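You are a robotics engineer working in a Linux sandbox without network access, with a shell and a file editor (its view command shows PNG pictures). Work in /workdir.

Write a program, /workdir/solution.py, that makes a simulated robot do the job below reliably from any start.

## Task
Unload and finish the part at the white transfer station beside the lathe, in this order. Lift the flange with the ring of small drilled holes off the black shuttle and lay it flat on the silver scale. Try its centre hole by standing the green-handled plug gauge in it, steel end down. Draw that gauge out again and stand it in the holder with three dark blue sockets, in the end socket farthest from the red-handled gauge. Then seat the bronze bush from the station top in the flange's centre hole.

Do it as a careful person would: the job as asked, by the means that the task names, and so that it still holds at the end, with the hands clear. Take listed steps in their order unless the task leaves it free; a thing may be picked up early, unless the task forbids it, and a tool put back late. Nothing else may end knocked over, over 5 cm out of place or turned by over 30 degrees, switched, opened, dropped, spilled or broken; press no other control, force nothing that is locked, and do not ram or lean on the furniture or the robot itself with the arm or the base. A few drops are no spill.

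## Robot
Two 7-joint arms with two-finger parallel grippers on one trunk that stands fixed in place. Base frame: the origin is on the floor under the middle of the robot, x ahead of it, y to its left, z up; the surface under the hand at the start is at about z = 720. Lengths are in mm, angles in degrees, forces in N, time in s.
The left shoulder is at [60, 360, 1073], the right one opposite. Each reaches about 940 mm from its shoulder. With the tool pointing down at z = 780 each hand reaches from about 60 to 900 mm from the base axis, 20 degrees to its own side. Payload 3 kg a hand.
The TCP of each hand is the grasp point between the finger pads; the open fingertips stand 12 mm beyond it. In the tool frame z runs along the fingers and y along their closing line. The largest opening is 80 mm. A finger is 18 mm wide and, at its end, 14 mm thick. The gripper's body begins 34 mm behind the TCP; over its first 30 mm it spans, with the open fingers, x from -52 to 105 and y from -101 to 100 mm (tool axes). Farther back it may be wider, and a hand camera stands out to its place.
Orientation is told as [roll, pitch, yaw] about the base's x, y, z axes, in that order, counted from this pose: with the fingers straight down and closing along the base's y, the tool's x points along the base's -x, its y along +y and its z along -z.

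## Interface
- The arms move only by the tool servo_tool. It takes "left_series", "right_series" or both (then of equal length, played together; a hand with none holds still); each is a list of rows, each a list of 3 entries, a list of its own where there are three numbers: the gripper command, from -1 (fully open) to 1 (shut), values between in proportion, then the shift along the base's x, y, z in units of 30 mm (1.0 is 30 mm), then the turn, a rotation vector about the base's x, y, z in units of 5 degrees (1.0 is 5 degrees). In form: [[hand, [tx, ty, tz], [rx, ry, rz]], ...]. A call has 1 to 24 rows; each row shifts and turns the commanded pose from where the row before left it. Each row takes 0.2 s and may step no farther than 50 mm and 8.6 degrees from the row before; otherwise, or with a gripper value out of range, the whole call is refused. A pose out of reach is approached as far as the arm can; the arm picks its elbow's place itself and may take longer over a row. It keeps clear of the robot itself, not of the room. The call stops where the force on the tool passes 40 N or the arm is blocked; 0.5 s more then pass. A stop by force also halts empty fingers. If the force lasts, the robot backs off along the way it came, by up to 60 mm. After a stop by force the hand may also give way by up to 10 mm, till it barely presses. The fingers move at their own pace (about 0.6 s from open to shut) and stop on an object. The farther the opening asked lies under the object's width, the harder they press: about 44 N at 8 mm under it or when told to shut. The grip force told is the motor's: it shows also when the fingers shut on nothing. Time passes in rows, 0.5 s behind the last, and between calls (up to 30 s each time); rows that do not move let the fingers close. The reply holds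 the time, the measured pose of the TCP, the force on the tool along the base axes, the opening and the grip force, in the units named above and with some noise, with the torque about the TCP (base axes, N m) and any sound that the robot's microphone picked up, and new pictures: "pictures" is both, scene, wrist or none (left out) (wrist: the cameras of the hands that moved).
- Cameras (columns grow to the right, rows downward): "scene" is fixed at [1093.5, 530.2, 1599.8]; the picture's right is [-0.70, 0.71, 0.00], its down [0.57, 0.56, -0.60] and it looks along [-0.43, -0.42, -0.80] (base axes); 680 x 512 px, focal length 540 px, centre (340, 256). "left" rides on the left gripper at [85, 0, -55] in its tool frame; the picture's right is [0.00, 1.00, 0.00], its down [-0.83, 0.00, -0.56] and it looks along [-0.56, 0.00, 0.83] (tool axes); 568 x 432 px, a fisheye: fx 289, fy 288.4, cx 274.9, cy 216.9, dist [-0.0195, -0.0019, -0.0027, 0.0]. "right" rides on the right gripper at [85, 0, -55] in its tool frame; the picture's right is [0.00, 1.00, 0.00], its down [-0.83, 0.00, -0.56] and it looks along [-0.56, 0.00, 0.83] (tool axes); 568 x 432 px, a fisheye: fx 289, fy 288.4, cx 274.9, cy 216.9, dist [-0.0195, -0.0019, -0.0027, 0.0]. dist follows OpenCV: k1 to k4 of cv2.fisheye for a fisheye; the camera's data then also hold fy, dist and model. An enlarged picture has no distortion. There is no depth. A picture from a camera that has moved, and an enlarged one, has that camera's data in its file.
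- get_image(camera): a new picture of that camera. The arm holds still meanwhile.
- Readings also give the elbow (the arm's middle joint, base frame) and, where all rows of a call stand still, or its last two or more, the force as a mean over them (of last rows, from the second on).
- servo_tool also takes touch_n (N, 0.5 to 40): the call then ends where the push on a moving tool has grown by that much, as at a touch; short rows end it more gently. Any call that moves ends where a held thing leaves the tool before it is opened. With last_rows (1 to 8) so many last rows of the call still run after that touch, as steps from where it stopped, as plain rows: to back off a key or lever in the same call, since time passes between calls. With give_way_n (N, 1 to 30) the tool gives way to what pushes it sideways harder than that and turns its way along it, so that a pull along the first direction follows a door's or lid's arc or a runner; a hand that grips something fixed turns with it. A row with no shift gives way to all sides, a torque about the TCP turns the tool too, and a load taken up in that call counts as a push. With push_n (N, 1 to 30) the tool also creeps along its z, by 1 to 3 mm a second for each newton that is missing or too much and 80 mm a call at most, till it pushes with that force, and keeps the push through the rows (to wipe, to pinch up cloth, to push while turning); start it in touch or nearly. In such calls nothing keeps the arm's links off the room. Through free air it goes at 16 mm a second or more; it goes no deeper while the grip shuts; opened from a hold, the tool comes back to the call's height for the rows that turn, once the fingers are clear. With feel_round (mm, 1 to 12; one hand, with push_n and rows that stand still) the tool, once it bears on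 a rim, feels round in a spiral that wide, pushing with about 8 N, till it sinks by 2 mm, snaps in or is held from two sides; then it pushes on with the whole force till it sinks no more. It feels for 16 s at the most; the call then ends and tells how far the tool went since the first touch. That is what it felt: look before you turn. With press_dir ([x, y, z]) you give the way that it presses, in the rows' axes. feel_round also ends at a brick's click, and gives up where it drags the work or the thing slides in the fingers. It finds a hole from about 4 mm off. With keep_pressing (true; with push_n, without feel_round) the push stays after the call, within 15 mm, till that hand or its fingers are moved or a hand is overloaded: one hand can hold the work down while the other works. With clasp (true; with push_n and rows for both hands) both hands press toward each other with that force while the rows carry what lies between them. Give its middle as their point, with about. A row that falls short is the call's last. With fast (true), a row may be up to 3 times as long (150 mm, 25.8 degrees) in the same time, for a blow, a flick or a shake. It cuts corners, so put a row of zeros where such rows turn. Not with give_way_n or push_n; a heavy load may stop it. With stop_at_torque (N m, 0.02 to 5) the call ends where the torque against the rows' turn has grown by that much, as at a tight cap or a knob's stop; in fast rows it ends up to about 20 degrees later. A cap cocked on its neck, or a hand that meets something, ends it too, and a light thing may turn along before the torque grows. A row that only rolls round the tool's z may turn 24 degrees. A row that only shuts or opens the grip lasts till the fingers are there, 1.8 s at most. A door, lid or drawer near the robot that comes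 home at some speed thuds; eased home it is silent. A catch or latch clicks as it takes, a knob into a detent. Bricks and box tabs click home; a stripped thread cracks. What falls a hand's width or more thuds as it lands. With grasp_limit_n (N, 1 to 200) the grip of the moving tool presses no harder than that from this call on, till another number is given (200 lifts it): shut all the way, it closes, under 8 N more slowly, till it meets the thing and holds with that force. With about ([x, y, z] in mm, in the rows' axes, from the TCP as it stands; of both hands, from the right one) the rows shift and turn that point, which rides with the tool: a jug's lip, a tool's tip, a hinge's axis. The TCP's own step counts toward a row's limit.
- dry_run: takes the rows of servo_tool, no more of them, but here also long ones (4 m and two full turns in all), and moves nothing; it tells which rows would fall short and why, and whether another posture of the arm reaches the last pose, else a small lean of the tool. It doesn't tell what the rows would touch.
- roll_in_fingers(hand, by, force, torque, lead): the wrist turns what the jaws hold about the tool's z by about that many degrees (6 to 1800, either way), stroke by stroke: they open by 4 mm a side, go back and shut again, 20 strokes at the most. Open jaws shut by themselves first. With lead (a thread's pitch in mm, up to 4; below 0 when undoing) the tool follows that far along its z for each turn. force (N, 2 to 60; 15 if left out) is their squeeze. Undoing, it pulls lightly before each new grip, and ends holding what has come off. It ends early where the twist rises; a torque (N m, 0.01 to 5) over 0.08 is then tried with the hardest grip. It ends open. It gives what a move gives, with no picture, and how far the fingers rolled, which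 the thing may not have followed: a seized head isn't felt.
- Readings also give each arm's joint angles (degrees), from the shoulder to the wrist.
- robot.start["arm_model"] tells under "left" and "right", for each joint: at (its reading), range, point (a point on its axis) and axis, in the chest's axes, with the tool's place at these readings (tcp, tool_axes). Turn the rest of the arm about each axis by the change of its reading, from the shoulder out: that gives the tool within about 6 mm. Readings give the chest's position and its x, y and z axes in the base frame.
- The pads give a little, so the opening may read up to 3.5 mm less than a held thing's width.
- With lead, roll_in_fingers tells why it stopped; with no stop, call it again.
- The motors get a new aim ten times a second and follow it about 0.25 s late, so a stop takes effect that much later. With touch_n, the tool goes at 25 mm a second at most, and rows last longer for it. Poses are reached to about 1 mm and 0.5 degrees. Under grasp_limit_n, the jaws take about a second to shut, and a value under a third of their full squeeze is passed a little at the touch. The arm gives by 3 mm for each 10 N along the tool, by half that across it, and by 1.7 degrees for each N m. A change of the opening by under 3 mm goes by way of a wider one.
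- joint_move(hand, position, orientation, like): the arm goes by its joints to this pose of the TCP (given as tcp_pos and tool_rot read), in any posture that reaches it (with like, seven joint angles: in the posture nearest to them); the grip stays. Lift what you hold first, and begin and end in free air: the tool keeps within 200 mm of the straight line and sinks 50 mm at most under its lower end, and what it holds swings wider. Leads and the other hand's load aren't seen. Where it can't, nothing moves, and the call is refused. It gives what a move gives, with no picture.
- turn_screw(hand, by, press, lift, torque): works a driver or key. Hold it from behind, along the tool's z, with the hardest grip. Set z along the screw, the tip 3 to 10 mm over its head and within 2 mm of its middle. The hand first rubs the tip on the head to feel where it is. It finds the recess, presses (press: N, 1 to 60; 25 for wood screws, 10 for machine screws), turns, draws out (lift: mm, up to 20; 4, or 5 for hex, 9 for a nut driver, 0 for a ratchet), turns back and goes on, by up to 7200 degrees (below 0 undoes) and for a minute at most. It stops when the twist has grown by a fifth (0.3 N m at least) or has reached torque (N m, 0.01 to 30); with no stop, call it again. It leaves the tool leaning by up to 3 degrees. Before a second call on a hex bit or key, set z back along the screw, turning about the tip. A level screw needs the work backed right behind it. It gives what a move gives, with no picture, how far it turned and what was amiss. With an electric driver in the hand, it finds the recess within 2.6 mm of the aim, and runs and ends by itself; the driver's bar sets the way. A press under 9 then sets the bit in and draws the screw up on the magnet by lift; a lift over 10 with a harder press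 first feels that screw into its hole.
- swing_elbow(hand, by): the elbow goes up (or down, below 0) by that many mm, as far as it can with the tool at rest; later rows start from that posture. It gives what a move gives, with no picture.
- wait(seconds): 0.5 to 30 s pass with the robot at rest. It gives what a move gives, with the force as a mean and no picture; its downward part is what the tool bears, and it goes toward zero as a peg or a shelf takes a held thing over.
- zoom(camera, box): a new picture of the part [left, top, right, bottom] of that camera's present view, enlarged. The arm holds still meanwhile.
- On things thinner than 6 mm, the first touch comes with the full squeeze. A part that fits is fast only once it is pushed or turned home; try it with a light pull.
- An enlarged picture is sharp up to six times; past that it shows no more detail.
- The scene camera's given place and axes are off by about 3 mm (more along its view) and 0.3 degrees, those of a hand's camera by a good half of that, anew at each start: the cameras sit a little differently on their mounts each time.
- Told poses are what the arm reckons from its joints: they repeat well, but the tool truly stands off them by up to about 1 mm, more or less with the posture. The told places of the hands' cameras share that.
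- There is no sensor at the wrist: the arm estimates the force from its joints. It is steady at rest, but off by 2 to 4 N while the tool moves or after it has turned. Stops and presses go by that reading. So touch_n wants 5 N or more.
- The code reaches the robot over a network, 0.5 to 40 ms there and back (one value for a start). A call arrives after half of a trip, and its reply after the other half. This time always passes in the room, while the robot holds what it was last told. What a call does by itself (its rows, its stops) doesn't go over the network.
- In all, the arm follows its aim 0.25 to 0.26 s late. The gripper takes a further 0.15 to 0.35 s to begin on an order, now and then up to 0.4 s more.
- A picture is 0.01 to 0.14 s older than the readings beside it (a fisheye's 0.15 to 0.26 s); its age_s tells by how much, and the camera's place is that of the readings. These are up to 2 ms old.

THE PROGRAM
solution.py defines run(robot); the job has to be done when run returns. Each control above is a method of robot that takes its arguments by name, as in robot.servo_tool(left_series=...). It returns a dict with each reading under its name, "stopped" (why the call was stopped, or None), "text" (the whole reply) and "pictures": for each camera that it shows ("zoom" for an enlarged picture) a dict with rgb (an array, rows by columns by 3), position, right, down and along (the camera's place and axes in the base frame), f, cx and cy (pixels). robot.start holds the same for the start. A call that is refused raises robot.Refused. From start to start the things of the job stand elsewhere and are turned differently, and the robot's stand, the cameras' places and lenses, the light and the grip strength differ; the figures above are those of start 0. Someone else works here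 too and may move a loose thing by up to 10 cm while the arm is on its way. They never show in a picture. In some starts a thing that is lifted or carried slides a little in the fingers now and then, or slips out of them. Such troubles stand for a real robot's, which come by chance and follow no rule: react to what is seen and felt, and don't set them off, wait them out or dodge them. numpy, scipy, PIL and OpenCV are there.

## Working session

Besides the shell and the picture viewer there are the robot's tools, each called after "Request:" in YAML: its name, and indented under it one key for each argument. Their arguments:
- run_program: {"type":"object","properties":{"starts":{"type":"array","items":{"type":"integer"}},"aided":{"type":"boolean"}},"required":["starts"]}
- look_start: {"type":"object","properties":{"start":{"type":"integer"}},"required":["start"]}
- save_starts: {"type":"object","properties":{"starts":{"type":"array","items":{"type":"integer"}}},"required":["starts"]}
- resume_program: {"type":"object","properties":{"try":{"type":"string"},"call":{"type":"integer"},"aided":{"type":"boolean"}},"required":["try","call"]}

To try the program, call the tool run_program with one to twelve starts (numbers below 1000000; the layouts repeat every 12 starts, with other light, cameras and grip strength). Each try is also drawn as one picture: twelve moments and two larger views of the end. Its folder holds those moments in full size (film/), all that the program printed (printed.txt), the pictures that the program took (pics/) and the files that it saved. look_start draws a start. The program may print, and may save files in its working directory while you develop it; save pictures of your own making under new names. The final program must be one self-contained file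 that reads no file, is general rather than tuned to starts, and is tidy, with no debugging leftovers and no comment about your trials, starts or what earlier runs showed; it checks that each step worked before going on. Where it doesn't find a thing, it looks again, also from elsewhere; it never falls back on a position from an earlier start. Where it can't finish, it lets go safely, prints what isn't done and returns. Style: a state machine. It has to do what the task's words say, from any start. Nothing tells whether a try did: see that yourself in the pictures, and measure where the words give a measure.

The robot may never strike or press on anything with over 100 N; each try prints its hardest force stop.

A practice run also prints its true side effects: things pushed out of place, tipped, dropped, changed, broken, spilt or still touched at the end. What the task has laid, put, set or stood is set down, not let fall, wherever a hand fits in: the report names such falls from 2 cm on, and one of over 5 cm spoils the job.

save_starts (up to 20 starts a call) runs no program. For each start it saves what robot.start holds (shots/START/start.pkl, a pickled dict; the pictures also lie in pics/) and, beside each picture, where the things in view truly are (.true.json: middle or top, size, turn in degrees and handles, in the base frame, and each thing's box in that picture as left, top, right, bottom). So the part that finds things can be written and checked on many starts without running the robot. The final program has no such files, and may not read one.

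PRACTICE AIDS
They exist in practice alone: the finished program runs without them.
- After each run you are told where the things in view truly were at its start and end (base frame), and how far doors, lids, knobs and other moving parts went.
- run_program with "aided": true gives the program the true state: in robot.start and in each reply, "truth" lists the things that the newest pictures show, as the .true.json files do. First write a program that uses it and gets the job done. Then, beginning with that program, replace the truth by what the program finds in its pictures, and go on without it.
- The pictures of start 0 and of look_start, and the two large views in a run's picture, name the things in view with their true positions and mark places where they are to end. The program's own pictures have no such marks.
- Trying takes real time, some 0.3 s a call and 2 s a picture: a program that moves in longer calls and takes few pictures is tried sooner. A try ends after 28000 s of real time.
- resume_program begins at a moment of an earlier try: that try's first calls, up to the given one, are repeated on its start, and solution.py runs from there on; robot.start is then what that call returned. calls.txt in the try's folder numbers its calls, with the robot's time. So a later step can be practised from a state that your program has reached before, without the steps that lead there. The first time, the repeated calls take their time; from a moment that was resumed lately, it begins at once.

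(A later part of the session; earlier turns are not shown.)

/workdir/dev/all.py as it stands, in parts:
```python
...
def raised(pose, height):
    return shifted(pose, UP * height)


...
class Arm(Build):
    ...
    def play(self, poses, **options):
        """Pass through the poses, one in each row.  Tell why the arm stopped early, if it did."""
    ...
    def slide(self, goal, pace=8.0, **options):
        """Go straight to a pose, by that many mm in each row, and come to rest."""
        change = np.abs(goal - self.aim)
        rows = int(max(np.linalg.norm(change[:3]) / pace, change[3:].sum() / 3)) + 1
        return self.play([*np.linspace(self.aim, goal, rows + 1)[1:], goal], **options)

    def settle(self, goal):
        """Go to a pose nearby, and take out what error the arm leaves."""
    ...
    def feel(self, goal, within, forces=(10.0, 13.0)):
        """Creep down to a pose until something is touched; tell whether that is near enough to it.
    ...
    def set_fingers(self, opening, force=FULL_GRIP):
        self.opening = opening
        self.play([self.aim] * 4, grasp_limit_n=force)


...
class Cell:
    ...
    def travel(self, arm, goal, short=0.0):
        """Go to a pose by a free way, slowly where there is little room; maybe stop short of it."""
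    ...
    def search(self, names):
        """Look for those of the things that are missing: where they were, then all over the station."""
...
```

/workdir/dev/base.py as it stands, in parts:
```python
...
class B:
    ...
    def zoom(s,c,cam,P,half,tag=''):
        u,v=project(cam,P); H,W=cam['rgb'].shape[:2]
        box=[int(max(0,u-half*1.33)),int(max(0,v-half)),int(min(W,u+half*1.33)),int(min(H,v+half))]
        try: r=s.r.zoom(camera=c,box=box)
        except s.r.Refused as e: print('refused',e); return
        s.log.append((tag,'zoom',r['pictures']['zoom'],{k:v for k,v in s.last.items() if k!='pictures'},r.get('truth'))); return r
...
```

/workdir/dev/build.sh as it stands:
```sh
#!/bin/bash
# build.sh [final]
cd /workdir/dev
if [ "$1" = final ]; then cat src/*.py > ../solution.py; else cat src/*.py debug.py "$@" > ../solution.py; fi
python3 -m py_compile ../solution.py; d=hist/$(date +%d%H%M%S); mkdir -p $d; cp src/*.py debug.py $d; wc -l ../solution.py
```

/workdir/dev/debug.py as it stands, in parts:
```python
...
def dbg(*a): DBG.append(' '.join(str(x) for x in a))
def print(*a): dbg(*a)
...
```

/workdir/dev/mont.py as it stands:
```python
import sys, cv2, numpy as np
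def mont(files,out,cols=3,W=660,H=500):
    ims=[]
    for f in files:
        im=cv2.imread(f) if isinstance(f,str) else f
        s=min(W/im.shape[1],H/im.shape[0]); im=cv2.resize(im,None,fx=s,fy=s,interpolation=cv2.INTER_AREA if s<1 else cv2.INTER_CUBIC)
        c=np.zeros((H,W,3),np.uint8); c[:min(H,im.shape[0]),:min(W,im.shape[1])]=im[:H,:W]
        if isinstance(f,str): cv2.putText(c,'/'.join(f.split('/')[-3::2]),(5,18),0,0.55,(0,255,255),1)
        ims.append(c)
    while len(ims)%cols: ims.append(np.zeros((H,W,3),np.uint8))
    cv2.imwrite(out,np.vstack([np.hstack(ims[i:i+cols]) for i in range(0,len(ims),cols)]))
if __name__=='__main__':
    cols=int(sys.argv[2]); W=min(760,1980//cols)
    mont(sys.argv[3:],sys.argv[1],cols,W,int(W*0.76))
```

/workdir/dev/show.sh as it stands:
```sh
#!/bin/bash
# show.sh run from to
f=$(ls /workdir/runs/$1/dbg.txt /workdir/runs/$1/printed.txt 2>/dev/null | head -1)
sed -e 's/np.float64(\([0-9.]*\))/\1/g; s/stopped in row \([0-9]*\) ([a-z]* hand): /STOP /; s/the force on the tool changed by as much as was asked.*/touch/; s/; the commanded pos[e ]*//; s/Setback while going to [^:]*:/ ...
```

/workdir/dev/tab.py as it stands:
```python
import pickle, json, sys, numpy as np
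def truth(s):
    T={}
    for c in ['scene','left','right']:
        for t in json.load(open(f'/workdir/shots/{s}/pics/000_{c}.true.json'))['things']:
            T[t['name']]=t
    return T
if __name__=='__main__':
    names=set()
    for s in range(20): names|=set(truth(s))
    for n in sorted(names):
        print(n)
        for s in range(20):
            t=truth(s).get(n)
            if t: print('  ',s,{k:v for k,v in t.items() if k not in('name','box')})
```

```bash
cd /workdir/dev; bash show.sh 017_start42 | grep -B3 -A22 "INJECT drop of bush" | cut -c1-170; echo; echo ==== 44;  bash show.sh 017_start44 | grep  "INJECT\|SETBACK\|TRUTH\|Done\|left the" | cut -c1-170 | head -50
```

```text
==== 44
SETBACK the flange is not in the fingers.
Done: lay the flange on the scale.
 INJECT drop of G foot at [577.5 17.1 813.1]
SETBACK the G is not in the fingers.
 #77 right [603.1 -2.1 903.4 0.1 19.6 -7.4] F [1.1 0.5 0.1] w 0.0 STOP the held thing left the toolis now the measured one 
SETBACK the G is not in the fingers.
 TRUTH moved drilled flange [759.0, -112.0, 754.0] -> [756.0, -113.0, 754.0] tilt 0
Done: stand the G in the flange's centre hole.
 INJECT drop of G foot at [582.7 -15.6 833.5]
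SETBACK the G is not in the fingers.
Done: stand the G in the holder.
 #185 right [389.5 -194.3 797.5 -0.5 27.8 -50.6] F [0.4 -0.7 -0.4] w 0.0 STOP the held thing left the toolis now the measured one 
SETBACK the bush is not in the fingers.
SETBACK the fingers met something before they were round the bush.
SETBACK the fingers met something before they were round the bush.
SETBACK the bush is not where it was seen.
Done: lay the flange on the scale.
SETBACK the bush or something near it is not where it was seen.
 #243 left [339.5 -216.1 779.3 -0.2 42.2 -146.3] F [1.8 0.4 -3.1] w 0.0 STOP the held thing left the toolis now the measured one 
SETBACK the bush is not in the fingers.
 #259 right [342.8 -212.2 794.1 0. 28.1 -29.9] F [-0.8 -0.9 -0.1] w 0.0 STOP the held thing left the toolis now the measured one ['heard: thud, thud, thud']
SETBACK the bush is not in the fingers.
 TRUTH put bronze bush [72.0, -738.0, 18.0] -> [68.0, -739.0, 17.0] tilt 83
SETBACK not found: bush.
SETBACK not found: bush.
SETBACK no hand can take the bush there.
SETBACK no hand can take the bush there.
SETBACK not found: bush.
SETBACK no hand can take the bush there.
SETBACK not found: bush.
SETBACK no hand can take the bush there.
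```

```bash
cd /workdir/dev; bash show.sh 017_start42 150 185 | cut -c1-175 | head -60
```

```text
 #151 left touch_n=10.0 [726.3 97.7 811.4 0. 19.9 -111.5] F [-4.6 0.4 -1.3] w 44.1 
== #152 t=253 cpu=38 lift [G -> holder] left at [726.3 97.7 811.3 0. 19.9 -111.5] w 17.6
 hold #156 [-0.2 0.8 92. -0. 20. 0. ] G [725.4 97.9 830.7] tilt 0.1 err [-1.6 -1.1 -0.3] tt 0 [0.83, 0.88]
== #156 t=257 cpu=39 carry [G -> holder] left at [726.3 97.9 865.2 0. 19.9 -111.5] w 17.6
 way left hold [0.8 92. 20. ] pick [726, 98, 867, 0, 20, -111] put [456, -20, 820, 0, 20, -95] holder 0 cost 0 of 1 (0.0s)
 hold #161 [-0.1 0.8 92. -0. 20. 0. ] G [588.5 38.3 845.6] tilt 0.2 err [-1.5 -0.7 -0.4] tt 0 [0.83, 0.88]
 way left hold [0.8 92. 20. ] pick [589, 38, 881, 0, 20, -103] put [456, -20, 820, 0, 20, -95] holder 0 cost 0 of 1 (0.0s)
== #162 t=265 cpu=40 align [G -> holder] left at [456.3 -20. 873.8 -0.2 20.2 -94.7] w 17.6
 hold #165 [0.3 0.8 91. 0.2 20.1 0.1] G [455.4 -19.6 840.2] tilt 0.4 err [-0.6 -0.6 0.2] tt 0 [0.87, 0.93]
 inspect #166 holder [496.5 -59.6 736.5] tilt 0.0 err [-1.5 0.4 0.5] tt 0 [0.89]
 hold #171 [0.3 0.9 91. 0.2 20.1 0.1] G [455.7 -19.2 816.1] tilt 0.3 err [-1.3 -0.2 0.1] tt 0 [0.92, 0.93]
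 inspect #172 holder [496.5 -59.8 736.5] tilt 0.0 err [-1.5 0.2 0.5] tt 0 [0.86]
== #173 t=272 cpu=41 lower [G -> holder] left at [456.6 -19.4 849.6 0.1 19.8 -94.1] w 17.6
 #174 left touch_n=10 [456.6 -18.4 819.3 0.1 19.8 -94.1] F [-1. -0.4 -2. ] w 17.6 STOP touch
== #174 t=275 cpu=41 release [G -> holder] left at [456.6 -18.4 819.3 0.1 19.8 -94.1] w 17.6
== #177 t=281 cpu=41 verify [G -> holder] left at [456.5 -18.6 865.5 0.5 20.2 -94. ] w 43.7
 inspect #180 G [456.4 -17.5 785.5] tilt 0.0 err [-1.6 -0.5 0.5] tt 0 [0.98]
 inspect #181 holder [496.5 -59.6 736.5] tilt 0.0 err [-1.5 0.4 0.5] tt 0 [0.81]
Done: stand the G in the holder.
== #181 t=283 cpu=42 locate [bush -> flange] left at [456.5 -18.6 865.5 0.5 20.2 -94. ] w 43.7
 way left hold [0. 31. -12.] pick [658, -48, 751, 0, -12, -45] put [718, 30, 751, 0, -12, -50] None 0 cost 55 of 4 (1.6s)
 way left hold [0. 31. -12.] pick [658, -48, 751, 0, -12, -45] put [718, 30, 751, 0, -12, -50] None 0 cost 53 of 4 (1.4s)
== #183 t=290 cpu=46 approach [bush -> flange] left at [657.9 -47.7 974.7 0.4 0.5 -44.7] w 43.7
```

```bash
cd /workdir/dev; bash show.sh 017_start44 170 262 | cut -c1-175 | head -120
```

```text
 inspect #171 G [358.1 107.8 785.5] tilt 0.0 err [-0.9 1.8 0.5] tt 0 [0.89]
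 inspect #172 holder [358.7 49.1 736.5] tilt 0.0 err [-1.3 1.1 0.5] tt 0 [0.92]
Done: stand the G in the holder.
== #172 t=274 cpu=49 locate [bush -> flange] right at [358.8 106.9 866.1 -0.1 20. 19.7] w 43.8
 way right hold [0. 31. 20.] pick [389, -193, 752, 0, 20, -40] put [756, -111, 770, 0, 20, -50] flange -1 cost 15 of 12 (0.3s)
 way right hold [0. 31. 28.] pick [389, -194, 752, 0, 28, -50] put [756, -111, 770, 0, 28, -60] flange -1 cost 12 of 12 (0.3s)
== #175 t=282 cpu=50 approach [bush -> flange] right at [389.2 -192.8 975. 0. -0.1 -39.9] w 43.8
 inspect #178 bush [389.7 -194.5 734.7] tilt 0.0 err [-0.3 0.5 0.7] tt 0 [0.96]
== #178 t=288 cpu=51 grip [bush -> flange] right at [389. -194.9 796.6 0.1 28. -49.8] w 51.7
 #183 right touch_n=10.0 [390.4 -194. 751.4 -0.5 27.8 -50.6] F [-1.1 1.1 -0.4] w 51.7 
== #184 t=297 cpu=51 lift [bush -> flange] right at [389.9 -193.7 751.5 -0.4 27.8 -50.6] w 35.1
 #185 right [389.5 -194.3 797.5 -0.5 27.8 -50.6] F [0.4 -0.7 -0.4] w 0.0 STOP the held thing left the toolis now the measured one 
SETBACK the bush is not in the fingers.
== #185 t=300 cpu=51 recover [bush -> flange] right at [389.5 -194.3 797.5 -0.5 27.8 -50.6] w 0.0
== #186 t=302 cpu=51 locate [bush -> flange] right at [389.7 -194.3 797.5 -0.5 27.8 -50.6] w 51.9
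 review #189: bush [350.8 -211.8 736.2] tilt 83.1 err [-0.2 -0.8 -0.8] tt 83 g1.1
 way left hold [0. 26. -41.1] pick [340, -216, 738, 0, 42, -158] put [549, -13, 748, 0, -30, -160] None 0 cost 69 of 10 (2.8s)
 review #193: now missing {'bush'}
 review #194: bush [353.9 -209.4 736.2] tilt 83.1 err [2.9 1.6 -0.8] tt 83 g2.2
 way left hold [0. 26.4 -41.1] pick [343, -214, 741, 0, 42, -158] put [552, -12, 749, 0, -30, -160] None 0 cost 65 of 7 (3.9s)
== #194 t=327 cpu=66 approach [bush -> flange] left at [350.2 -213.5 974.1 -0.5 0.1 -158.4] w 80.0
 inspect #197 bush [349.2 -210.5 725.1] tilt 78.2 err [-1.8 0.5 -11.9] tt 83 [0.45, 0.59, 0.56, 0.63, 0.37, 0.56]
== #197 t=340 cpu=67 grip [bush -> flange] left at [343. -213.3 785.1 -0.5 42. -158.4] w 52.0
 #202 left touch_n=10.0 [338.4 -214.3 735.7 0. 42. -161.2] F [-1.4 2. 2.2] w 52.1 STOP touch
 #203 left touch_n=13.0 [338.5 -214.6 735.6 -0.3 42.1 -161.4] F [-0.5 2.6 9.3] w 52.6 
SETBACK the fingers met something before they were round the bush.
== #204 t=352 cpu=67 recover [bush -> flange] left at [338.4 -214.2 735.7 0.1 42. -161.2] w 52.0
== #206 t=355 cpu=67 locate [bush -> flange] left at [338.4 -214.1 755.8 0.2 42. -161.1] w 52.0
 way left hold [0. 27.4 -48.2] pick [338, -214, 735, 0, 30, -162] put [549, -12, 754, 0, -26, -160] None 0 cost 62 of 8 (3.9s)
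 way left hold [0. 27.4 -48.2] pick [338, -214, 735, 0, 30, -162] put [549, -12, 754, 0, -26, -160] None 0 cost 62 of 8 (4.0s)
== #206 t=355 cpu=75 approach [bush -> flange] left at [338.4 -214.1 755.8 0.2 42. -161.1] w 52.0
 inspect #209 bush [348.2 -212. 717.3] tilt 82.5 err [-2.8 -1. -19.7] tt 83 [0.71, 0.71, 0.75, 0.69, 0.71, 0.71]
== #209 t=365 cpu=77 grip [bush -> flange] left at [338. -214.1 779.4 0.1 30. -161.7] w 52.0
 #212 left touch_n=10.0 [336.5 -216.3 735.6 -0.1 30. -160.9] F [-0.7 0. 2.1] w 52.1 STOP touch
 #213 left touch_n=13.0 [336.7 -216.5 735.6 -0.2 30. -160.5] F [0.3 1.7 0.6] w 52.3 STOP touch
SETBACK the fingers met something before they were round the bush.
== #213 t=373 cpu=77 recover [bush -> flange] left at [336.7 -216.5 735.6 -0.2 30. -160.5] w 52.3
== #215 t=376 cpu=77 locate [bush -> flange] left at [336.9 -216.3 755.7 0. 30. -160.3] w 52.0
 way cost inf of 0 (0.0s)
 way left hold [1.7 15.1 54.8] pick [348, -212, 724, 16, -25, 5] put [557, -9, 739, 0, 44, 0] None 0 cost 84 of 10 (4.4s)
 way cost inf of 0 (0.0s)
 way left hold [1.7 15.1 54.8] pick [348, -212, 724, 16, -25, 5] put [557, -9, 739, 0, 44, 0] None 0 cost 84 of 10 (4.3s)
== #215 t=376 cpu=87 approach [bush -> flange] left at [336.9 -216.3 755.7 0. 30. -160.3] w 52.0
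 review #219: flange [773.1 -120.1 754. ] tilt 0.0 err [17.1 -9.1 0. ] tt 0 g1.9
 review #219: now missing {'holder', 'bush'}
SETBACK the bush is not where it was seen.
== #220 t=399 cpu=89 recover [bush -> flange] left at [349.2 -213. 768.7 16.1 -24.7 4.6] w 52.0
== #221 t=402 cpu=89 locate [bush -> flange] left at [349.2 -213.1 768.8 16.1 -24.7 4.6] w 52.0
 review #222: holder [364.9 47.9 736.5] tilt 0.0 err [4.9 -0.1 0.5] tt 0 g2.4
 review #222: flange [746.9 -105. 736. ] tilt 0.0 err [-9.1 6. -18. ] tt 0 g1.8
 review #222: bush [334.7 -205.4 717.3] tilt 82.5 err [-16.3 5.6 -19.7] tt 83 g2.3
 way cost inf of 0 (0.0s)
 way left hold [-3.1 16.5 50.3] pick [335, -210, 724, 16, -25, 1] put [558, -14, 740, 0, 39, 0] None 0 cost 101 of 9 (2.0s)
== #222 t=402 cpu=94 verify [flange -> scale] left at [349.2 -213.1 768.8 16.1 -24.7 4.6] w 52.0
 review #226: scale [759.3 -111.7 729. ] tilt 0.0 err [3.3 -1.7 0. ] tt 0 g1.2
 review #226: flange [756.7 -112.6 754. ] tilt 0.0 err [0.7 -1.6 0. ] tt 0 g1.2
 inspect #226 flange [756.7 -112.7 754. ] tilt 0.0 err [0.7 -1.7 0. ] tt 0 [0.69, 0.76]
Done: lay the flange on the scale.
== #226 t=417 cpu=96 locate [bush -> flange] left at [678.9 -93.1 974.3 0.3 0. -10.2] w 52.0
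 way cost inf of 0 (0.0s)
 way left hold [-3.1 16.5 50.3] pick [335, -210, 724, 16, -25, 1] put [558, -14, 740, 0, 39, 0] None 0 cost 100 of 9 (1.9s)
 review #228: bush [352.1 -211. 736.2] tilt 83.2 err [1.1 0. -0.8] tt 83 g1.1
 way left hold [0. 26. -40.9] pick [341, -215, 738, 0, 42, -147] put [549, -13, 748, 0, -30, -160] None 0 cost 74 of 10 (2.9s)
== #228 t=426 cpu=103 approach [bush -> flange] left at [335.1 -207.9 974.5 0.2 0.1 1.6] w 52.0
 inspect #232 bush [349.9 -212.8 722.1] tilt 79.0 err [-1.1 -1.8 -14.9] tt 83 [0.64, 0.68, 0.56, 0.57, 0.67, 0.76]
SETBACK the bush or something near it is not where it was seen.
== #232 t=438 cpu=105 recover [bush -> flange] left at [341.7 -215.6 783. 0.2 42. -147.3] w 52.0
== #233 t=441 cpu=105 locate [bush -> flange] left at [341.7 -215.5 783. 0.2 42. -147.2] w 52.0
 way left hold [0. 27.4 -36.7] pick [339, -217, 731, 0, 42, -146] put [555, -11, 751, 0, -26, -160] None 0 cost 66 of 8 (2.2s)
 way left hold [0. 27.4 -36.7] pick [339, -217, 731, 0, 42, -146] put [555, -11, 751, 0, -26, -160] None 0 cost 66 of 8 (2.4s)
== #233 t=441 cpu=110 approach [bush -> flange] left at [341.7 -215.5 783. 0.2 42. -147.2] w 52.0
 inspect #236 bush [351. -212.6 726.3] tilt 79.6 err [0. -1.6 -10.7] tt 83 [0.85, 0.9, 0.85, 0.82, 0.85, 0.57]
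== #236 t=447 cpu=111 grip [bush -> flange] left at [340.2 -217.5 776.4 0.2 42.1 -146.2] w 52.0
 #241 left touch_n=10.0 [339.9 -216.6 735.9 0.1 42.1 -145.8] F [0.6 1.4 1.2] w 52.0 
== #242 t=456 cpu=111 lift [bush -> flange] left at [339. -216.7 735.7 -0.3 42.2 -146.4] w 35.1
 #243 left [339.5 -216.1 779.3 -0.2 42.2 -146.3] F [1.8 0.4 -3.1] w 0.0 STOP the held thing left the toolis now the measured one 
SETBACK the bush is not in the fingers.
== #243 t=460 cpu=111 recover [bush -> flange] left at [339.5 -216.1 779.3 -0.2 42.2 -146.3] w 0.0
== #244 t=462 cpu=111 locate [bush -> flange] left at [339.2 -216.2 779.4 -0.2 42.2 -146.3] w 51.6
 review #245: bush [346.8 -209.1 734. ] tilt 0.0 err [3.8 2.9 0. ] tt 0 g2.3
 way right hold [0. 31. 28.] pick [347, -209, 751, 0, 28, -30] put [757, -113, 770, 0, 28, -60] flange -1 cost 15 of 11 (0.2s)
 review #250: bush [342.5 -211.8 734. ] tilt 0.0 err [-0.5 0.2 0. ] tt 0 g1.1
 way right hold [0. 31. 28.] pick [342, -212, 751, 0, 28, -30] put [757, -113, 770, 0, 28, -60] flange -1 cost 11 of 11 (0.2s)
== #250 t=482 cpu=114 approach [bush -> flange] right at [347.3 -209.4 975.3 0.4 -0.2 -29.7] w 51.9
 inspect #253 bush [343.2 -212. 734. ] tilt 0.0 err [0.2 -0. 0. ] tt 0 [0.95]
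== #253 t=488 cpu=115 grip [bush -> flange] right at [342.6 -212.1 796.8 0. 27.6 -29.9] w 51.9
 #257 right touch_n=10.0 [343.5 -211.9 750.9 0. 28.1 -29.9] F [0.2 -0.1 -1.4] w 51.9 
== #258 t=496 cpu=115 lift [bush -> flange] right at [343.4 -211.9 750.9 0. 28.1 -29.9] w 35.2
 #259 right [342.8 -212.2 794.1 0. 28.1 -29.9] F [-0.8 -0.9 -0.1] w 0.0 STOP the held thing left the toolis now the measured one ['heard: thud, thud, thud']
SETBACK the bush is not in the fingers.
== #259 t=499 cpu=115 recover [bush -> flange] right at [342.8 -212.2 794.1 0. 28.1 -29.9] w 0.0
 TRUTH put bronze bush [72.0, -738.0, 18.0] -> [68.0, -739.0, 17.0] tilt 83
== #260 t=501 cpu=115 locate [bush -> flange] right at [342.8 -212.2 794. 0. 28.1 -29.9] w 52.1
```

```bash
cd /workdir/dev; cat > t40.py <<'E'
import glob,re,sys
for f in sorted(glob.glob('/workdir/runs/*/dbg.txt')):
    run=f.split('/')[-2]; out=[]; last=None; st=''; inj=False
    for l in open(f):
        m=re.match(r'== #(\d+) t=(\d+) cpu=\d+ (\w+) \[(.*?) ->.*at \[(.*?)\]',l)
        if m:
            st=m.group(3); th=m.group(4); z=float(m.group(5).split()[2])
            if st=='lift': last=None; z0=z; out.append('|'+th[0].upper())
        if 'INJECT' in l: out.append('inj')
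        m=re.match(r'\s+hold #(\d+) \[(.*?)\]',l)
        if m:
            h=[float(x) for x in m.group(2).split()]
            ref=last or {'f':20,'g':92,'b':31}[th[0]]
            if abs(h[2]-ref)>3.5: out.append('%s:%+.0f'%(st[:2],h[2]-ref))
            last=h[2]
        if 'left the tool' in l and '#' in l:
            zz=float(re.search(r'\[(.*?)\]',l).group(1).split()[2]); out.append('%s:OUT(%+.0f)'%(st[:2],zz-z0))
    if any(':' in o for o in out): print(run,' '.join(out))
E
python3 t40.py; ls ../runs | tr '\n' ' '
```

```text
010_start1 ca:+11
012_start1 al:-4
015_start11 |F li:OUT(+47) |F al:+4 |F |G |G |B ca:OUT(+122) |B al:OUT(+12) |B li:-25 ca:OUT(+162) |B li:-6 |B |B li:-25 ca:OUT(+200) |B li:-28 |B li:-4 ca:OUT(+50) |B
015_start5 |F |G ca:OUT(+86)
016_start28 |F |G |G li:+10 |B
016_start30 |F |G |G li:-4 al:+27 |G
017_start37 |F |F |G inj |G li:+14 |G inj |G |B inj
017_start38 |F |F |G inj |G |G inj |G sw:OUT(-31) ca:+24 |G |B inj |B
017_start40 |F |G inj |G |G inj |G al:-4 |B li:OUT(+43) |B li:-4 inj |B
017_start42 |F |G inj |G li:+14 |G |G inj |G |B |B li:OUT(+45) |B li:-24
017_start44 |F |G inj |G ca:OUT(+92) |G |G inj |G |B li:OUT(+46) |B li:OUT(+44) |B li:OUT(+43)
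002_start8 003_start9 004_start0 005_start9 006_start9 007_start9 008_start9 009_start0 009_start1 009_start10 009_start11 009_start2 009_start21 009_start3 009_start4 009_start5 009_start6 009_start7 009_start8 010_start1 011_start1 012_start1 013_start1 014_start5 015_start11 015_start2 015_start5 016_start24 016_start25 016_start27 016_start28 016_start30 016_start31 016_start32 016_start33 016_start34 017_start37 017_start38 017_start40 017_start42 017_start44 017_start45 
```

```bash
cd /workdir/dev; bash show.sh 017_start42 183 205 | cut -c1-175 | head -30; python3 - <<'E'
import pickle
st,L=pickle.load(open('/workdir/runs/017_start44/log.pkl','rb'))
for e in L:
    if e[0]=='call' and e[1] in (184,185,259): print(e[1],len(list(e[3].values())[0]),e[4]['text'][:900]); print()
E
```

```text
== #183 t=290 cpu=46 approach [bush -> flange] left at [657.9 -47.7 974.7 0.4 0.5 -44.7] w 43.7
 inspect #186 bush [658.7 -46.3 734. ] tilt 0.0 err [0.7 -0.3 0. ] tt 0 [1.0]
== #186 t=297 cpu=46 grip [bush -> flange] left at [657.2 -48.7 795.7 0.2 -11.8 -44.8] w 51.7
 #191 left touch_n=10.0 [659. -46.1 750.5 0.2 -12.3 -44.8] F [-0.7 1.3 -0.9] w 51.7 
== #192 t=306 cpu=46 lift [bush -> flange] left at [658.9 -46.4 750.8 -0.1 -12.3 -44.7] w 34.9
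 hold #196 [1.3 0. 30. -0.2 -12.7 0.1] bush [657.8 -44.9 788.8] tilt 0.4 err [-0.2 0.1 0.8] tt 0 [0.52, 0.85]
== #196 t=310 cpu=46 carry [bush -> flange] left at [658.8 -45.9 804.8 -0.1 -12.3 -44.7] w 34.9
 way left hold [0. 30. -12.7] pick [659, -46, 806, 0, -12, -45] put [718, 29, 750, 0, -13, -60] None 0 cost 27 of 1 (1.8s)
 hold #201 [1.3 0.1 30. -0.2 -12.7 0.1] bush [659.6 -37.9 792. ] tilt 0.5 err [-0.4 0.1 -0. ] tt 0 [0.84, 0.84]
 way left hold [0.1 30. -12.7] pick [660, -39, 809, 0, -12, -46] put [718, 29, 750, 0, -13, -60] None 0 cost 27 of 1 (1.7s)
== #202 t=319 cpu=51 align [bush -> flange] left at [718.1 29.2 803.7 -0.3 -12.8 -59.7] w 34.9
 hold #205 [0.9 0.2 30. -0.2 -12.7 0.1] bush [717.5 29.8 787.9] tilt 0.1 err [-0.5 -0.2 -0.1] tt 1 [0.83, 0.82]
184 4 clock: 296.9
left_tcp_pos: [548.7, 538.0, 1082.4]
left_tool_rot: [-0.4, 0.1, -0.2]
left_contact_force: [1.5, 1.8, -3.4]
left_mean force: [1.66, 1.69, -3.27]
left_moment: [-0.15, -0.24, -0.71]
left_width: 80.0
left_gripper_force: 0.1
left_joint angles: [-1.3, -5.3, -18.3, 122.7, -1.5, 62.5, -19.1]
left_elbow: [107.9, 386.8, 1395.1]
right_tcp_pos: [389.9, -193.7, 751.5]
right_tool_rot: [-0.4, 27.8, -50.6]
right_contact_force: [-0.8, 0.0, -0.6]
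right_mean force: [-0.94, 0.14, -0.48]
right_moment: [-0.05, 0.01, 0.03]
right_width: 35.1
right_gripper_force: 20.8
right_joint angles: [11.7, 22.2, 9.4, 147.8, 50.2, 29.9, 23.0]
right_elbow: [248.0, -307.0, 1335.0]
right joints allow a turn about the tool's z of: [100.0, -310.0]
chest position: [0.1, -0.1, 1073.0]
chest axes: [[1.0, 0.0, 0.0], [0.0, 1.0, 0.0], [0.0, 0.0, 1.0]]

185 15 clock: 300.0
left_tcp_pos: [548.5, 537.9, 1082.4]
left_tool_rot: [-0.4, 0.1, -0.2]
left_contact_force: [0.4, 0.5, -3.0]
left_moment: [-0.13, -0.32, -0.66]
left_width: 80.0
left_gripper_force: 0.1
left_joint angles: [-1.3, -5.3, -18.3, 122.8, -1.5, 62.5, -19.1]
left_elbow: [107.9, 386.8, 1395.1]
right_tcp_pos: [389.5, -194.3, 797.5]
right_tool_rot: [-0.5, 27.8, -50.6]
right_contact_force: [0.4, -0.7, -0.4]
right_moment: [-0.01, 0.01, 0.0]
right_width: 0.0
right_gripper_force: 14.6
right_joint angles: [12.4, 13.0, 7.8, 150.9, 45.3, 35.3, 29.0]
right_elbow: [205.1, -317.0, 1362.2]
right joints allow a turn about the tool's z of: [90.0, -310.0]
chest position: [-0.1, -0.1, 1073.0]
chest axes: [[1.0, 0.0, 0.0002], [0.0, 1.0, 0.0], [-0.0002, 0.0, 1.0]]
stopped in row 14 (right hand): the held thing left the tool; the commanded pose is now the measured one

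259 15 clock: 499.0
left_tcp_pos: [547.9, 537.8, 1084.2]
left_tool_rot: [0.0, 0.2, -0.3]
left_contact_force: [0.3, 2.5, -3.1]
left_moment: [-0.44, -0.26, -0.37]
left_width: 51.6
left_gripper_force: 0.0
left_joint angles: [5.5, -5.8, -24.8, 122.7, -2.8, 62.7, -18.2]
left_elbow: [106.1, 390.2, 1395.0]
right_tcp_pos: [342.8, -212.2, 794.1]
right_tool_rot: [0.0, 28.1, -29.9]
right_contact_force: [-0.8, -0.9, -0.1]
right_moment: [-0.01, -0.08, -0.28]
right_width: 0.0
right_gripper_force: 16.3
right_joint angles: [13.6, 10.6, 7.3, 155.7, 34.4, 37.5, 19.0]
right_elbow: [191.8, -316.9, 1368.9]
right joints allow a turn about the tool's z of: [100.0, -290.0]
chest position: [-0.2, -0.1, 1073.0]
chest axes: [[1.0, 0.0, 0.0002], [0.0, 1.0, 0.0], [-0.0002, 0.0, 1.0]]
heard: thud, thud, thud
stopped in row 13 (right hand): the held thing left the tool; the commanded pose is now the measured one
```

```bash
cd /workdir/dev; cat mkres.py; cat x3.py | head -40; for r in 016_start24 016_start25 016_start27 016_start28 016_start31 016_start32 016_start33 016_start34 015_start2 015_start5 017_start42; do echo $r $(grep -A3 "locate \[bush" ../runs/$r/dbg.txt | grep "way\|==" | head -2| sed 's/  */ /g' | cut -c1-130); done
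```

```text
"""mkres.py run call [state] -> resume.py"""
import pickle,sys,zlib,base64
st,L=pickle.load(open(f'/workdir/runs/{sys.argv[1]}/log.pkl','rb'))
e=[e for e in L if e[0]=='state' and e[1]==int(sys.argv[2])][0]
open('/workdir/dev/resume.py','w').write('RESUME=%r\n'%base64.b64encode(zlib.compress(pickle.dumps((st,e[1],(sys.argv[3:] or [e[2]])[0],e[3],e[4])))))
print(e[1:3])
def run(robot):
    st=pickle.loads(zlib.decompress(base64.b64decode(ST)))
    spy=Spy(robot,st); arm=Arm(spy,'right'); arm.read(robot.wait(seconds=0.5)); arm.aim=arm.pose; arm.opening=40
    def T(tag):
        spy.get_image(camera='right'); t=spy.T['green plug gauge']; builtins.print(tag,t['centre'],t['tilt'],t['yaw'],t['foot_top_z'],'tcp',arm.pose,'w',arm.width,spy.last.get('right_gripper_force'))
    g=np.array([504.4,-437.4,733.5,0,0,-10.])
    arm.slide(raised(g,60),pace=15); arm.settle(raised(g,10)); arm.slide(g,pace=2); T('down')
    arm.set_fingers(0.0); T('shut')
    builtins.print(arm.slide(raised(g,40),pace=5)); T('lift 40 full')
    r=robot.wait(seconds=2); builtins.print(r['right_mean force'],r['right_moment'],r['right_gripper_force']); T('waited')
    for L in (12,8,5):
        builtins.print(arm.play([arm.aim]*6,grasp_limit_n=L),spy.last['right_gripper_force']); T('limit %s'%L)
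    for h in (70,100,115):
        builtins.print(arm.slide(raised(g,h),pace=5)); T('lift %s'%h)
    for L in (4,3,2,1.5,1):
        builtins.print(arm.play([arm.aim]*8,grasp_limit_n=L),spy.last['right_gripper_force']); T('limit %s'%L)
    arm.play([arm.aim]*5,grasp_limit_n=200); T('firm')
016_start24 == #122 t=198 cpu=37 locate [bush -> flange] left at [514.4 -53.3 866. -0.3 19.8 -95. ] w 50.4 way right hold [ 0. 31. 20.] pick [742, -183, 751, 0, 20, -5] put [714, 62, 751, 0, 20, 170] None 0 cost 47 of 5 (1.9s)
016_start25 == #195 t=297 cpu=45 locate [bush -> flange] right at [360.7 94.8 864.8 0.1 20. 20.1] w 49.6 way right hold [ 0. 31. -12.] pick [437, -7, 751, 0, -12, 241] put [780, -132, 771, 0, -10, 130] flange 1 cost 21 of 12 (0.2s)
016_start27 == #116 t=186 cpu=40 locate [bush -> flange] left at [480.2 -84.4 864.7 0.2 20.1 -94.8] w 50.4 way right hold [ 0. 31. 35.] pick [735, -176, 751, 0, 35, -65] put [658, 6, 751, 0, 35, 90] None 0 cost 57 of 4 (1.9s)
016_start28 == #118 t=176 cpu=29 locate [bush -> flange] right at [ 310.9 -362.4 877.5 -0.1 20.1 9.9] w 50.0 way right hold [ 0. 31. 20.] pick [445, -407, 751, 0, 20, -29] put [629, -556, 771, 2, 18, -30] flange -1 cost 7 of 8 (0.3s)
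016_start31 == #117 t=182 cpu=27 locate [bush -> flange] left at [467.6 -31.5 865.4 -0.1 20.4 -94.8] w 49.6 way left hold [ 0. 31. 28.] pick [394, 18, 751, 0, 28, -145] put [880, 162, 770, 0, 28, -170] flange 1 cost 27 of 13 (0.1s)
016_start32 == #125 t=205 cpu=39 locate [bush -> flange] right at [359.2 105.5 866.8 -0.1 20.3 20.1] w 50.1 way right hold [ 0. 31. 28.] pick [389, -194, 751, 0, 28, -50] put [752, -112, 772, 0, 28, -60] flange -1 cost 12 of 12 (0.3s)
016_start33 == #485 t=984 cpu=276 locate [bush -> flange] left at [467.8 -24.8 865.4 -0.1 20.2 -95.3] w 50.4 way left hold [ 0. 31. 0.] pick [603, -45, 751, 0, 0, -74] put [772, 73, 770, 0, 0, -71] flange -1 cost 15 of 11 (0.3s)
016_start34 == #115 t=169 cpu=31 locate [bush -> flange] left at [ 327.5 48.3 864.8 0. 19.8 -100.4] w 49.7 way right hold [ 0. 31. 20.] pick [601, -208, 751, 0, 20, -80] put [715, -43, 770, 0, 20, -80] flange 1 cost 14 of 5 (0.2s)
015_start2 == #156 t=236 cpu=34 locate [bush -> flange] right at [359.3 -25.5 864.4 0. 20. 19.6] w 50.4 way right hold [ 0. 31. 35.] pick [434, -110, 751, 0, 35, 30] put [794, -192, 770, 0, 35, -81] flange -1 cost 41 of 5 (0.0s)
015_start5
017_start42 == #181 t=283 cpu=42 locate [bush -> flange] left at [456.5 -18.6 865.5 0.5 20.2 -94. ] w 43.7 way left hold [ 0. 31. -12.] pick [658, -48, 751, 0, -12, -45] put [718, 30, 751, 0, -12, -50] None 0 cost 55 of 4 (1.6s)
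```

```bash
cd /workdir/dev; python3 off.py 017_start42 196 186 017_start44 177 188; cat lib.py | head -50
```

```text
import glob, pickle, json, sys, time
sys.path.insert(0,'/workdir/dev')
exec(compile(''.join(open(f).read() for f in sorted(glob.glob('/workdir/dev/src/*.py'))),'/workdir/dev/all.py','exec'))
open('/workdir/dev/all.py','w').write(''.join(open(f).read() for f in sorted(glob.glob('/workdir/dev/src/*.py'))))
from tab import truth
from mont import mont
from geo import loadpic
np.set_printoptions(precision=2,suppress=True,linewidth=200)
def start(s): return pickle.load(open(f'/workdir/shots/{s}/start.pkl','rb'))
def draw(view,items,s=2,crop=True,g=0.7):
    im=cv2.resize(view.rgb[:,:,::-1].clip(0,255).astype(np.uint8),None,fx=s,fy=s,interpolation=cv2.INTER_CUBIC); im=(255*(im/255.)**g).astype(np.uint8); allp=[]
    for shape,place in items:
        m=match_edges(view,shape,place,0.8)
        if m is None: continue
        px=view.pixels(carry_points(place,m.points)); allp.append(px)
        for p,mi,w in zip(px,m.misses,m.weights):
            cv2.circle(im,tuple(int(x) for x in ((p+0.5)*s-0.5)*8),8,(0,255,0) if abs(mi)<max(1.1,shape.slack/view.grain(origin_of(place))) and w>0.3 else (0,0,255),-1,cv2.LINE_AA,3)
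    if crop and allp:
        a=np.vstack(allp); lo=np.maximum(a.min(0)-15,0)*s; hi=(a.max(0)+15)*s; im=im[int(lo[1]):int(hi[1]),int(lo[0]):int(hi[0])]
    return np.ascontiguousarray(im)

def calib(c,T):
    v=View(c,c['position'])
    f=max((fit_shape([v],OPEN_FINGERS,T@frame([k*0.83,y,-k*0.56]),[3,3,3,0,0,0],4) for k in(-3,0,3) for y in(-1.5,1.5)),key=lambda f:f.score)
    return (origin_of(T)-origin_of(f.frame))@T[:3,:3],f
def tool(rd,h): return frame_of(list(rd[h+'_tcp_pos'])+list(rd[h+'_tool_rot']))
def tframe(t):
    R=turn(UP*t['yaw'])
    if t['tilt']>10 and 'flange' in t['name']: R=R@turn([0,-15.2,0])
    return frame(t['centre'],R)@frame([0,0,-t['size'][2]/2])
def runviews(run,s):
    d=start(s); off={h:calib(d['pictures'][h],tool(d,h))[0] for h in('left','right')}
    out=[]
    for _,cam,c,rd,tr in pickle.load(open(f'/workdir/runs/{run}/log.pkl','rb')):
        h=[h for h in off if np.linalg.norm(c['position']-np.array(rd[h+'_tcp_pos']))<130]
        T=tool(rd,h[0]) if h else None
        v=View(c,c['position']+(T[:3,:3]@off[h[0]] if h else 0),colour_cast(d['pictures'][h[0] if h else 'scene']))
        if h:
            w=rd[h[0]+'_width']/2
            v.blockers=placed([box((-32,32),(-110,110),(-100,-34))]+[b for s_ in(-1,1) for b in (box((-10,10),sorted((s_*(w+0.5),s_*(w+16))),(-8,12)),box((-11,11),sorted((s_*(w+7),s_*(w+30))),(-35,-6)))],T)
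        v.T=T; v.cam=cam; v.truth={t['name']:t for t in tr or []}
        out.append(v)
    return out
def sframe(s):
    f=truth(s)['drilled flange']; R=turn(UP*(f['yaw']+90)); o=np.array(f['centre'])+R@[0,0.7,0]; o[2]=720
    return frame(o,R)
def startviews(s,cams=('scene','left','right')):
    d=start(s); out=[]
    for h in cams:
        c=d['pictures'][h]
```

View /workdir/dev/a.png

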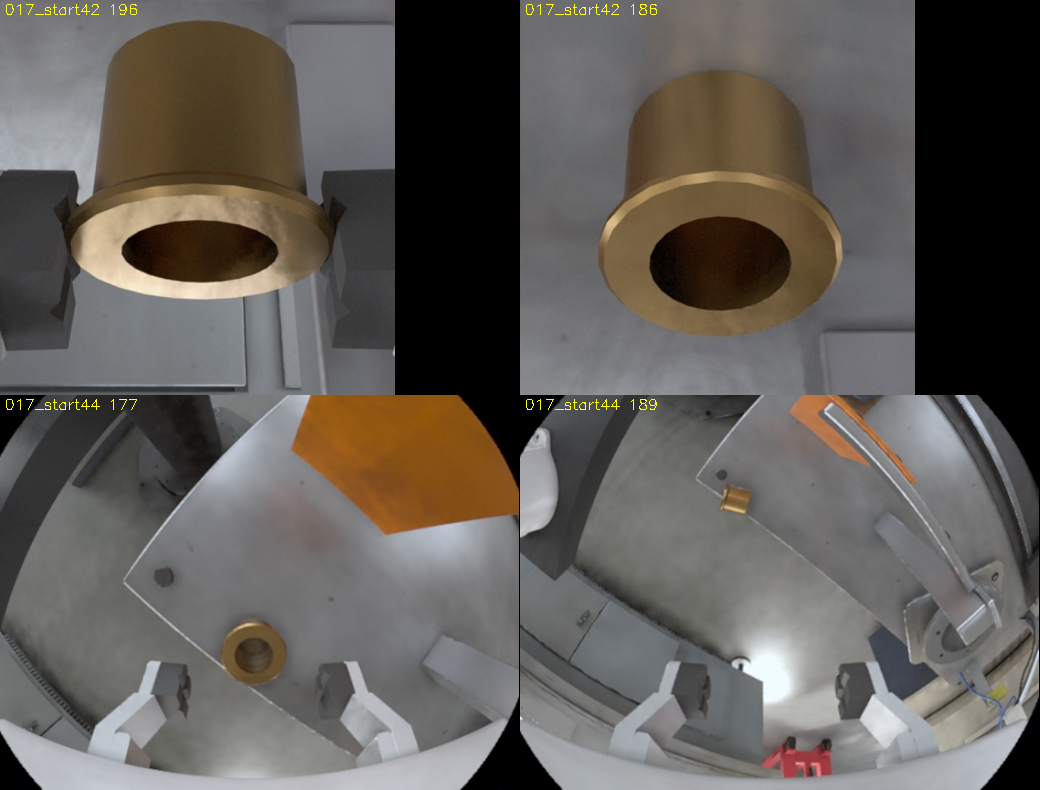

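```bash
cd /workdir/dev; cat > x4.py <<'E'
def EXPERIMENT(j):
    spy=j.robot; arm=j.arms[1]; j.arm=arm
    def T(tag):
        spy.get_image(camera='right'); t=spy.T['bronze bush']; builtins.print(tag,t['centre'],t['tilt'],'tcp',arm.pose,'w',arm.width,'gf',gf[0])
    gf=[0]
    def P(n,**o):
        r=arm.play([arm.aim]*n,**o); gf[0]=spy.last['right_gripper_force']; return r
    arm.opening=52
    first=True
    for pitch,h in ((0,15),(0,18),(10,16),(20,17),(28,17.5),(35,17.5)):
        if not first: spy.get_image(camera='right')
        c=spy.T['bronze bush']['centre']
        g=np.array([c[0],c[1],720+h,0,pitch,-30.])
        if first: j.travel(arm,raised(g,50)); first=False
        arm.settle(raised(g,30)); arm.feel(g,4); arm.settle(g)
        builtins.print('---',pitch,h,spy.last['right_contact_force'])
        arm.set_fingers(0.0); P(1); T('shut')
        builtins.print(arm.slide(raised(arm.aim,14),pace=4)); T('lift')
        spy.zoom(camera='right',box=[150,200,400,400])
        builtins.print(P(10,grasp_limit_n=1)); T('1 N')
        P(4,grasp_limit_n=200); T('firm')
        arm.feel(raised(arm.aim,-14),4); arm.set_fingers(52); arm.slide(raised(arm.aim,40))
E
python3 mkres.py 016_start28 118 && bash build.sh resume.py x4.py
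```

```text
(118, 'locate')
2054 ../solution.py
```

Request:
resume_program:
  try: "016_start28"
  call: 118
  aided: true

```text
start 28: the program ran to its end; ended at 311 s after 117 calls; force stops 7, the hardest at 51 N; side effects: none; picture: runs/018_start28/film.png
truly, at the start (base frame, mm): drilled flange middle [790.0, -301.0, 798.0], turned -90.0 degrees; parts scale middle [628.0, -551.0, 729.0], turned 62.0 degrees; green plug gauge middle [335.0, -220.0, 777.0], turned 151.0 degrees; drilled flange bore top [790.0, -305.0, 783.0], turned -34.0 degrees; left gauge socket top [310.0, -364.0, 728.0], turned -90.0 degrees; bronze bush middle [444.0, -407.0, 734.0], turned 84.0 degrees; red plug gauge middle [310.0, -482.0, 785.0], turned -90.0 degrees; gauge holder middle [310.0, -422.0, 736.0], turned -90.0 degrees; socket middle [290.0, -140.0, 734.0], turned -90.0 degrees; parts scale tare button middle [730.0, -543.0, 739.0], slid to -0.0 (shut 0.0, open 2.0)
truly, at the end (base frame, mm): drilled flange middle [629.0, -557.0, 754.0], turned 96.0 degrees; parts scale middle [628.0, -551.0, 729.0], turned 62.0 degrees; green plug gauge middle [310.0, -364.0, 785.0], turned 144.0 degrees; drilled flange bore top [629.0, -557.0, 738.0], turned 151.0 degrees; left gauge socket top [310.0, -364.0, 728.0], turned -90.0 degrees; bronze bush middle [433.0, -432.0, 734.0], turned 101.0 degrees; gauge holder middle [310.0, -422.0, 736.0], turned -90.0 degrees; red plug gauge middle [310.0, -482.0, 785.0], turned -90.0 degrees; socket middle [290.0, -140.0, 734.0], turned -90.0 degrees; parts scale tare button middle [730.0, -543.0, 739.0], slid to -0.0 (shut 0.0, open 2.0); shuttle valve middle [208.0, -310.0, 560.0], turned to -40.0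 degrees (shut -40.0, open 40.0); station air cock middle [208.0, -215.0, 560.0], turned to 90.0 degrees (shut 0.0, open 90.0); shuttle middle [790.0, -300.0, 757.0], slid to 0.0 (shut 0.0, open 340.0)
truly, parts that move: parts scale tare button slides from 0 (shut) to 2 (open) mm: -0 at the start, -0 to -0 on the way, -0 at the end; shuttle slides from 0 (shut) to 340 (open) mm: 0 at the start, 0 to 0 on the way, 0 at the end; station air cock turns from 0 (shut) to 90 (open) degrees: 90 at the start, 90 to 90 on the way, 90 at the end; shuttle valve turns from -40 (shut) to 40 (open) degrees: -40 at the start, -40 to -40 on the way, -40 at the end
[ 445.2 -407.6  754.3    2.2   -0.1  -29.7] w 35.0 gf 37.1
None
lift [444.0, -406.0, 748.0] 0 tcp [ 445.  -407.3  768.3    2.2   -0.1  -29.7] w 35.0 gf 37.1
None
1 N [444.0, -406.0, 748.0] 0 tcp [ 445.2 -407.2  768.1    2.2   -0.1  -29.6] w 35.5 gf 3.9
firm [444.0, -406.0, 748.0] 0 tcp [ 445.2 -407.2  767.8    2.2   -0.1  -29.6] w 35.0 gf 34.7
--- 0 18 [-0.9, 0.8, -0.1]
shut [444.0, -405.0, 734.0] 0 tcp [ 446.1 -406.4  754.6    1.5   -0.1  -29.6] w 35.0 gf 37.3
stopped in row 5 (right hand): the held thing left the tool; the commanded pose is now the measured one
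lift [441.0, -408.0, 734.0] 0 tcp [ 446.1 -406.5  768.1    1.5   -0.1  -29.6] w 0.0 gf 37.3
None
1 N [441.0, -408.0, 734.0] 0 tcp [ 446.1 -406.5  768.1    1.5   -0.1  -29.6] w 0.0 gf 29.3
firm [441.0, -408.0, 734.0] 0 tcp [ 446.1 -406.5  768.1    1.5   -0.1  -29.6] w 0.0 gf 28.8
--- 10 16 [-5.2, 3.1, 22.1]
shut [429.0, -430.0, 734.0] 1 tcp [ 429.6 -430.5  734.2   -0.6    9.9  -30.3] w 29.4 gf 37.1
None
lift [429.0, -430.0, 749.0] 1 tcp [ 428.9 -430.6  748.2   -0.6    9.9  -30.3] w 29.4 gf 37.1
None
1 N [429.0, -430.0, 749.0] 1 tcp [ 428.8 -430.7  748.4   -0.6    9.9  -30.3] w 29.6 gf 4.3
firm [429.0, -430.0, 749.0] 1 tcp [ 428.8 -430.7  748.2   -0.6    9.9  -30.3] w 29.4 gf 36.2
--- 20 17 [1.3, 0.3, -1.3]
shut [429.0, -431.0, 734.0] 0 tcp [ 429.2 -431.5  736.9    0.1   20.1  -30. ] w 29.4 gf 37.0
None
lift [429.0, -431.0, 748.0] 0 tcp [ 429.3 -431.1  751.     0.1   20.1  -30. ] w 29.4 gf 37.0
None
1 N [429.0, -431.0, 749.0] 0 tcp [ 429.2 -431.1  751.3    0.1   20.1  -30. ] w 29.6 gf 3.7
firm [429.0, -431.0, 748.0] 0 tcp [ 429.1 -431.1  751.     0.1   20.1  -30. ] w 29.4 gf 36.4
--- 28 17.5 [0.4, -0.9, -0.6]
shut [430.0, -432.0, 737.0] 11 tcp [ 428.6 -430.6  737.4    0.2   28.1  -30.1] w 29.4 gf 37.1
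None
lift [430.0, -432.0, 751.0] 11 tcp [ 428.6 -430.9  751.2    0.2   28.1  -30.1] w 29.4 gf 37.1
None
1 N [430.0, -432.0, 751.0] 11 tcp [ 428.5 -430.8  751.4    0.2   28.1  -30.1] w 29.6 gf 3.9
firm [430.0, -432.0, 750.0] 11 tcp [ 428.5 -430.8  751.2    0.2   28.1  -30.1] w 29.4 gf 36.3
--- 35 17.5 [1.4, 0.1, 2.4]
shut [432.0, -432.0, 734.0] 0 tcp [ 431.5 -431.1  748.2   -1.5   33.7  -30.5] w 35.1 gf 37.1
None
lift [431.0, -432.0, 748.0] 0 tcp [ 431.  -430.9  762.1   -1.5   33.7  -30.5] w 35.1 gf 37.1
None
1 N [432.0, -432.0, 748.0] 0 tcp [ 431.5 -431.1  761.8   -1.6   33.6  -30.5] w 35.9 gf 3.7
firm [432.0, -431.0, 748.0] 0 tcp [ 431.2 -430.7  762.1   -1.3   33.6  -30.6] w 35.1 gf 34.5
cpu 1 {} []
```

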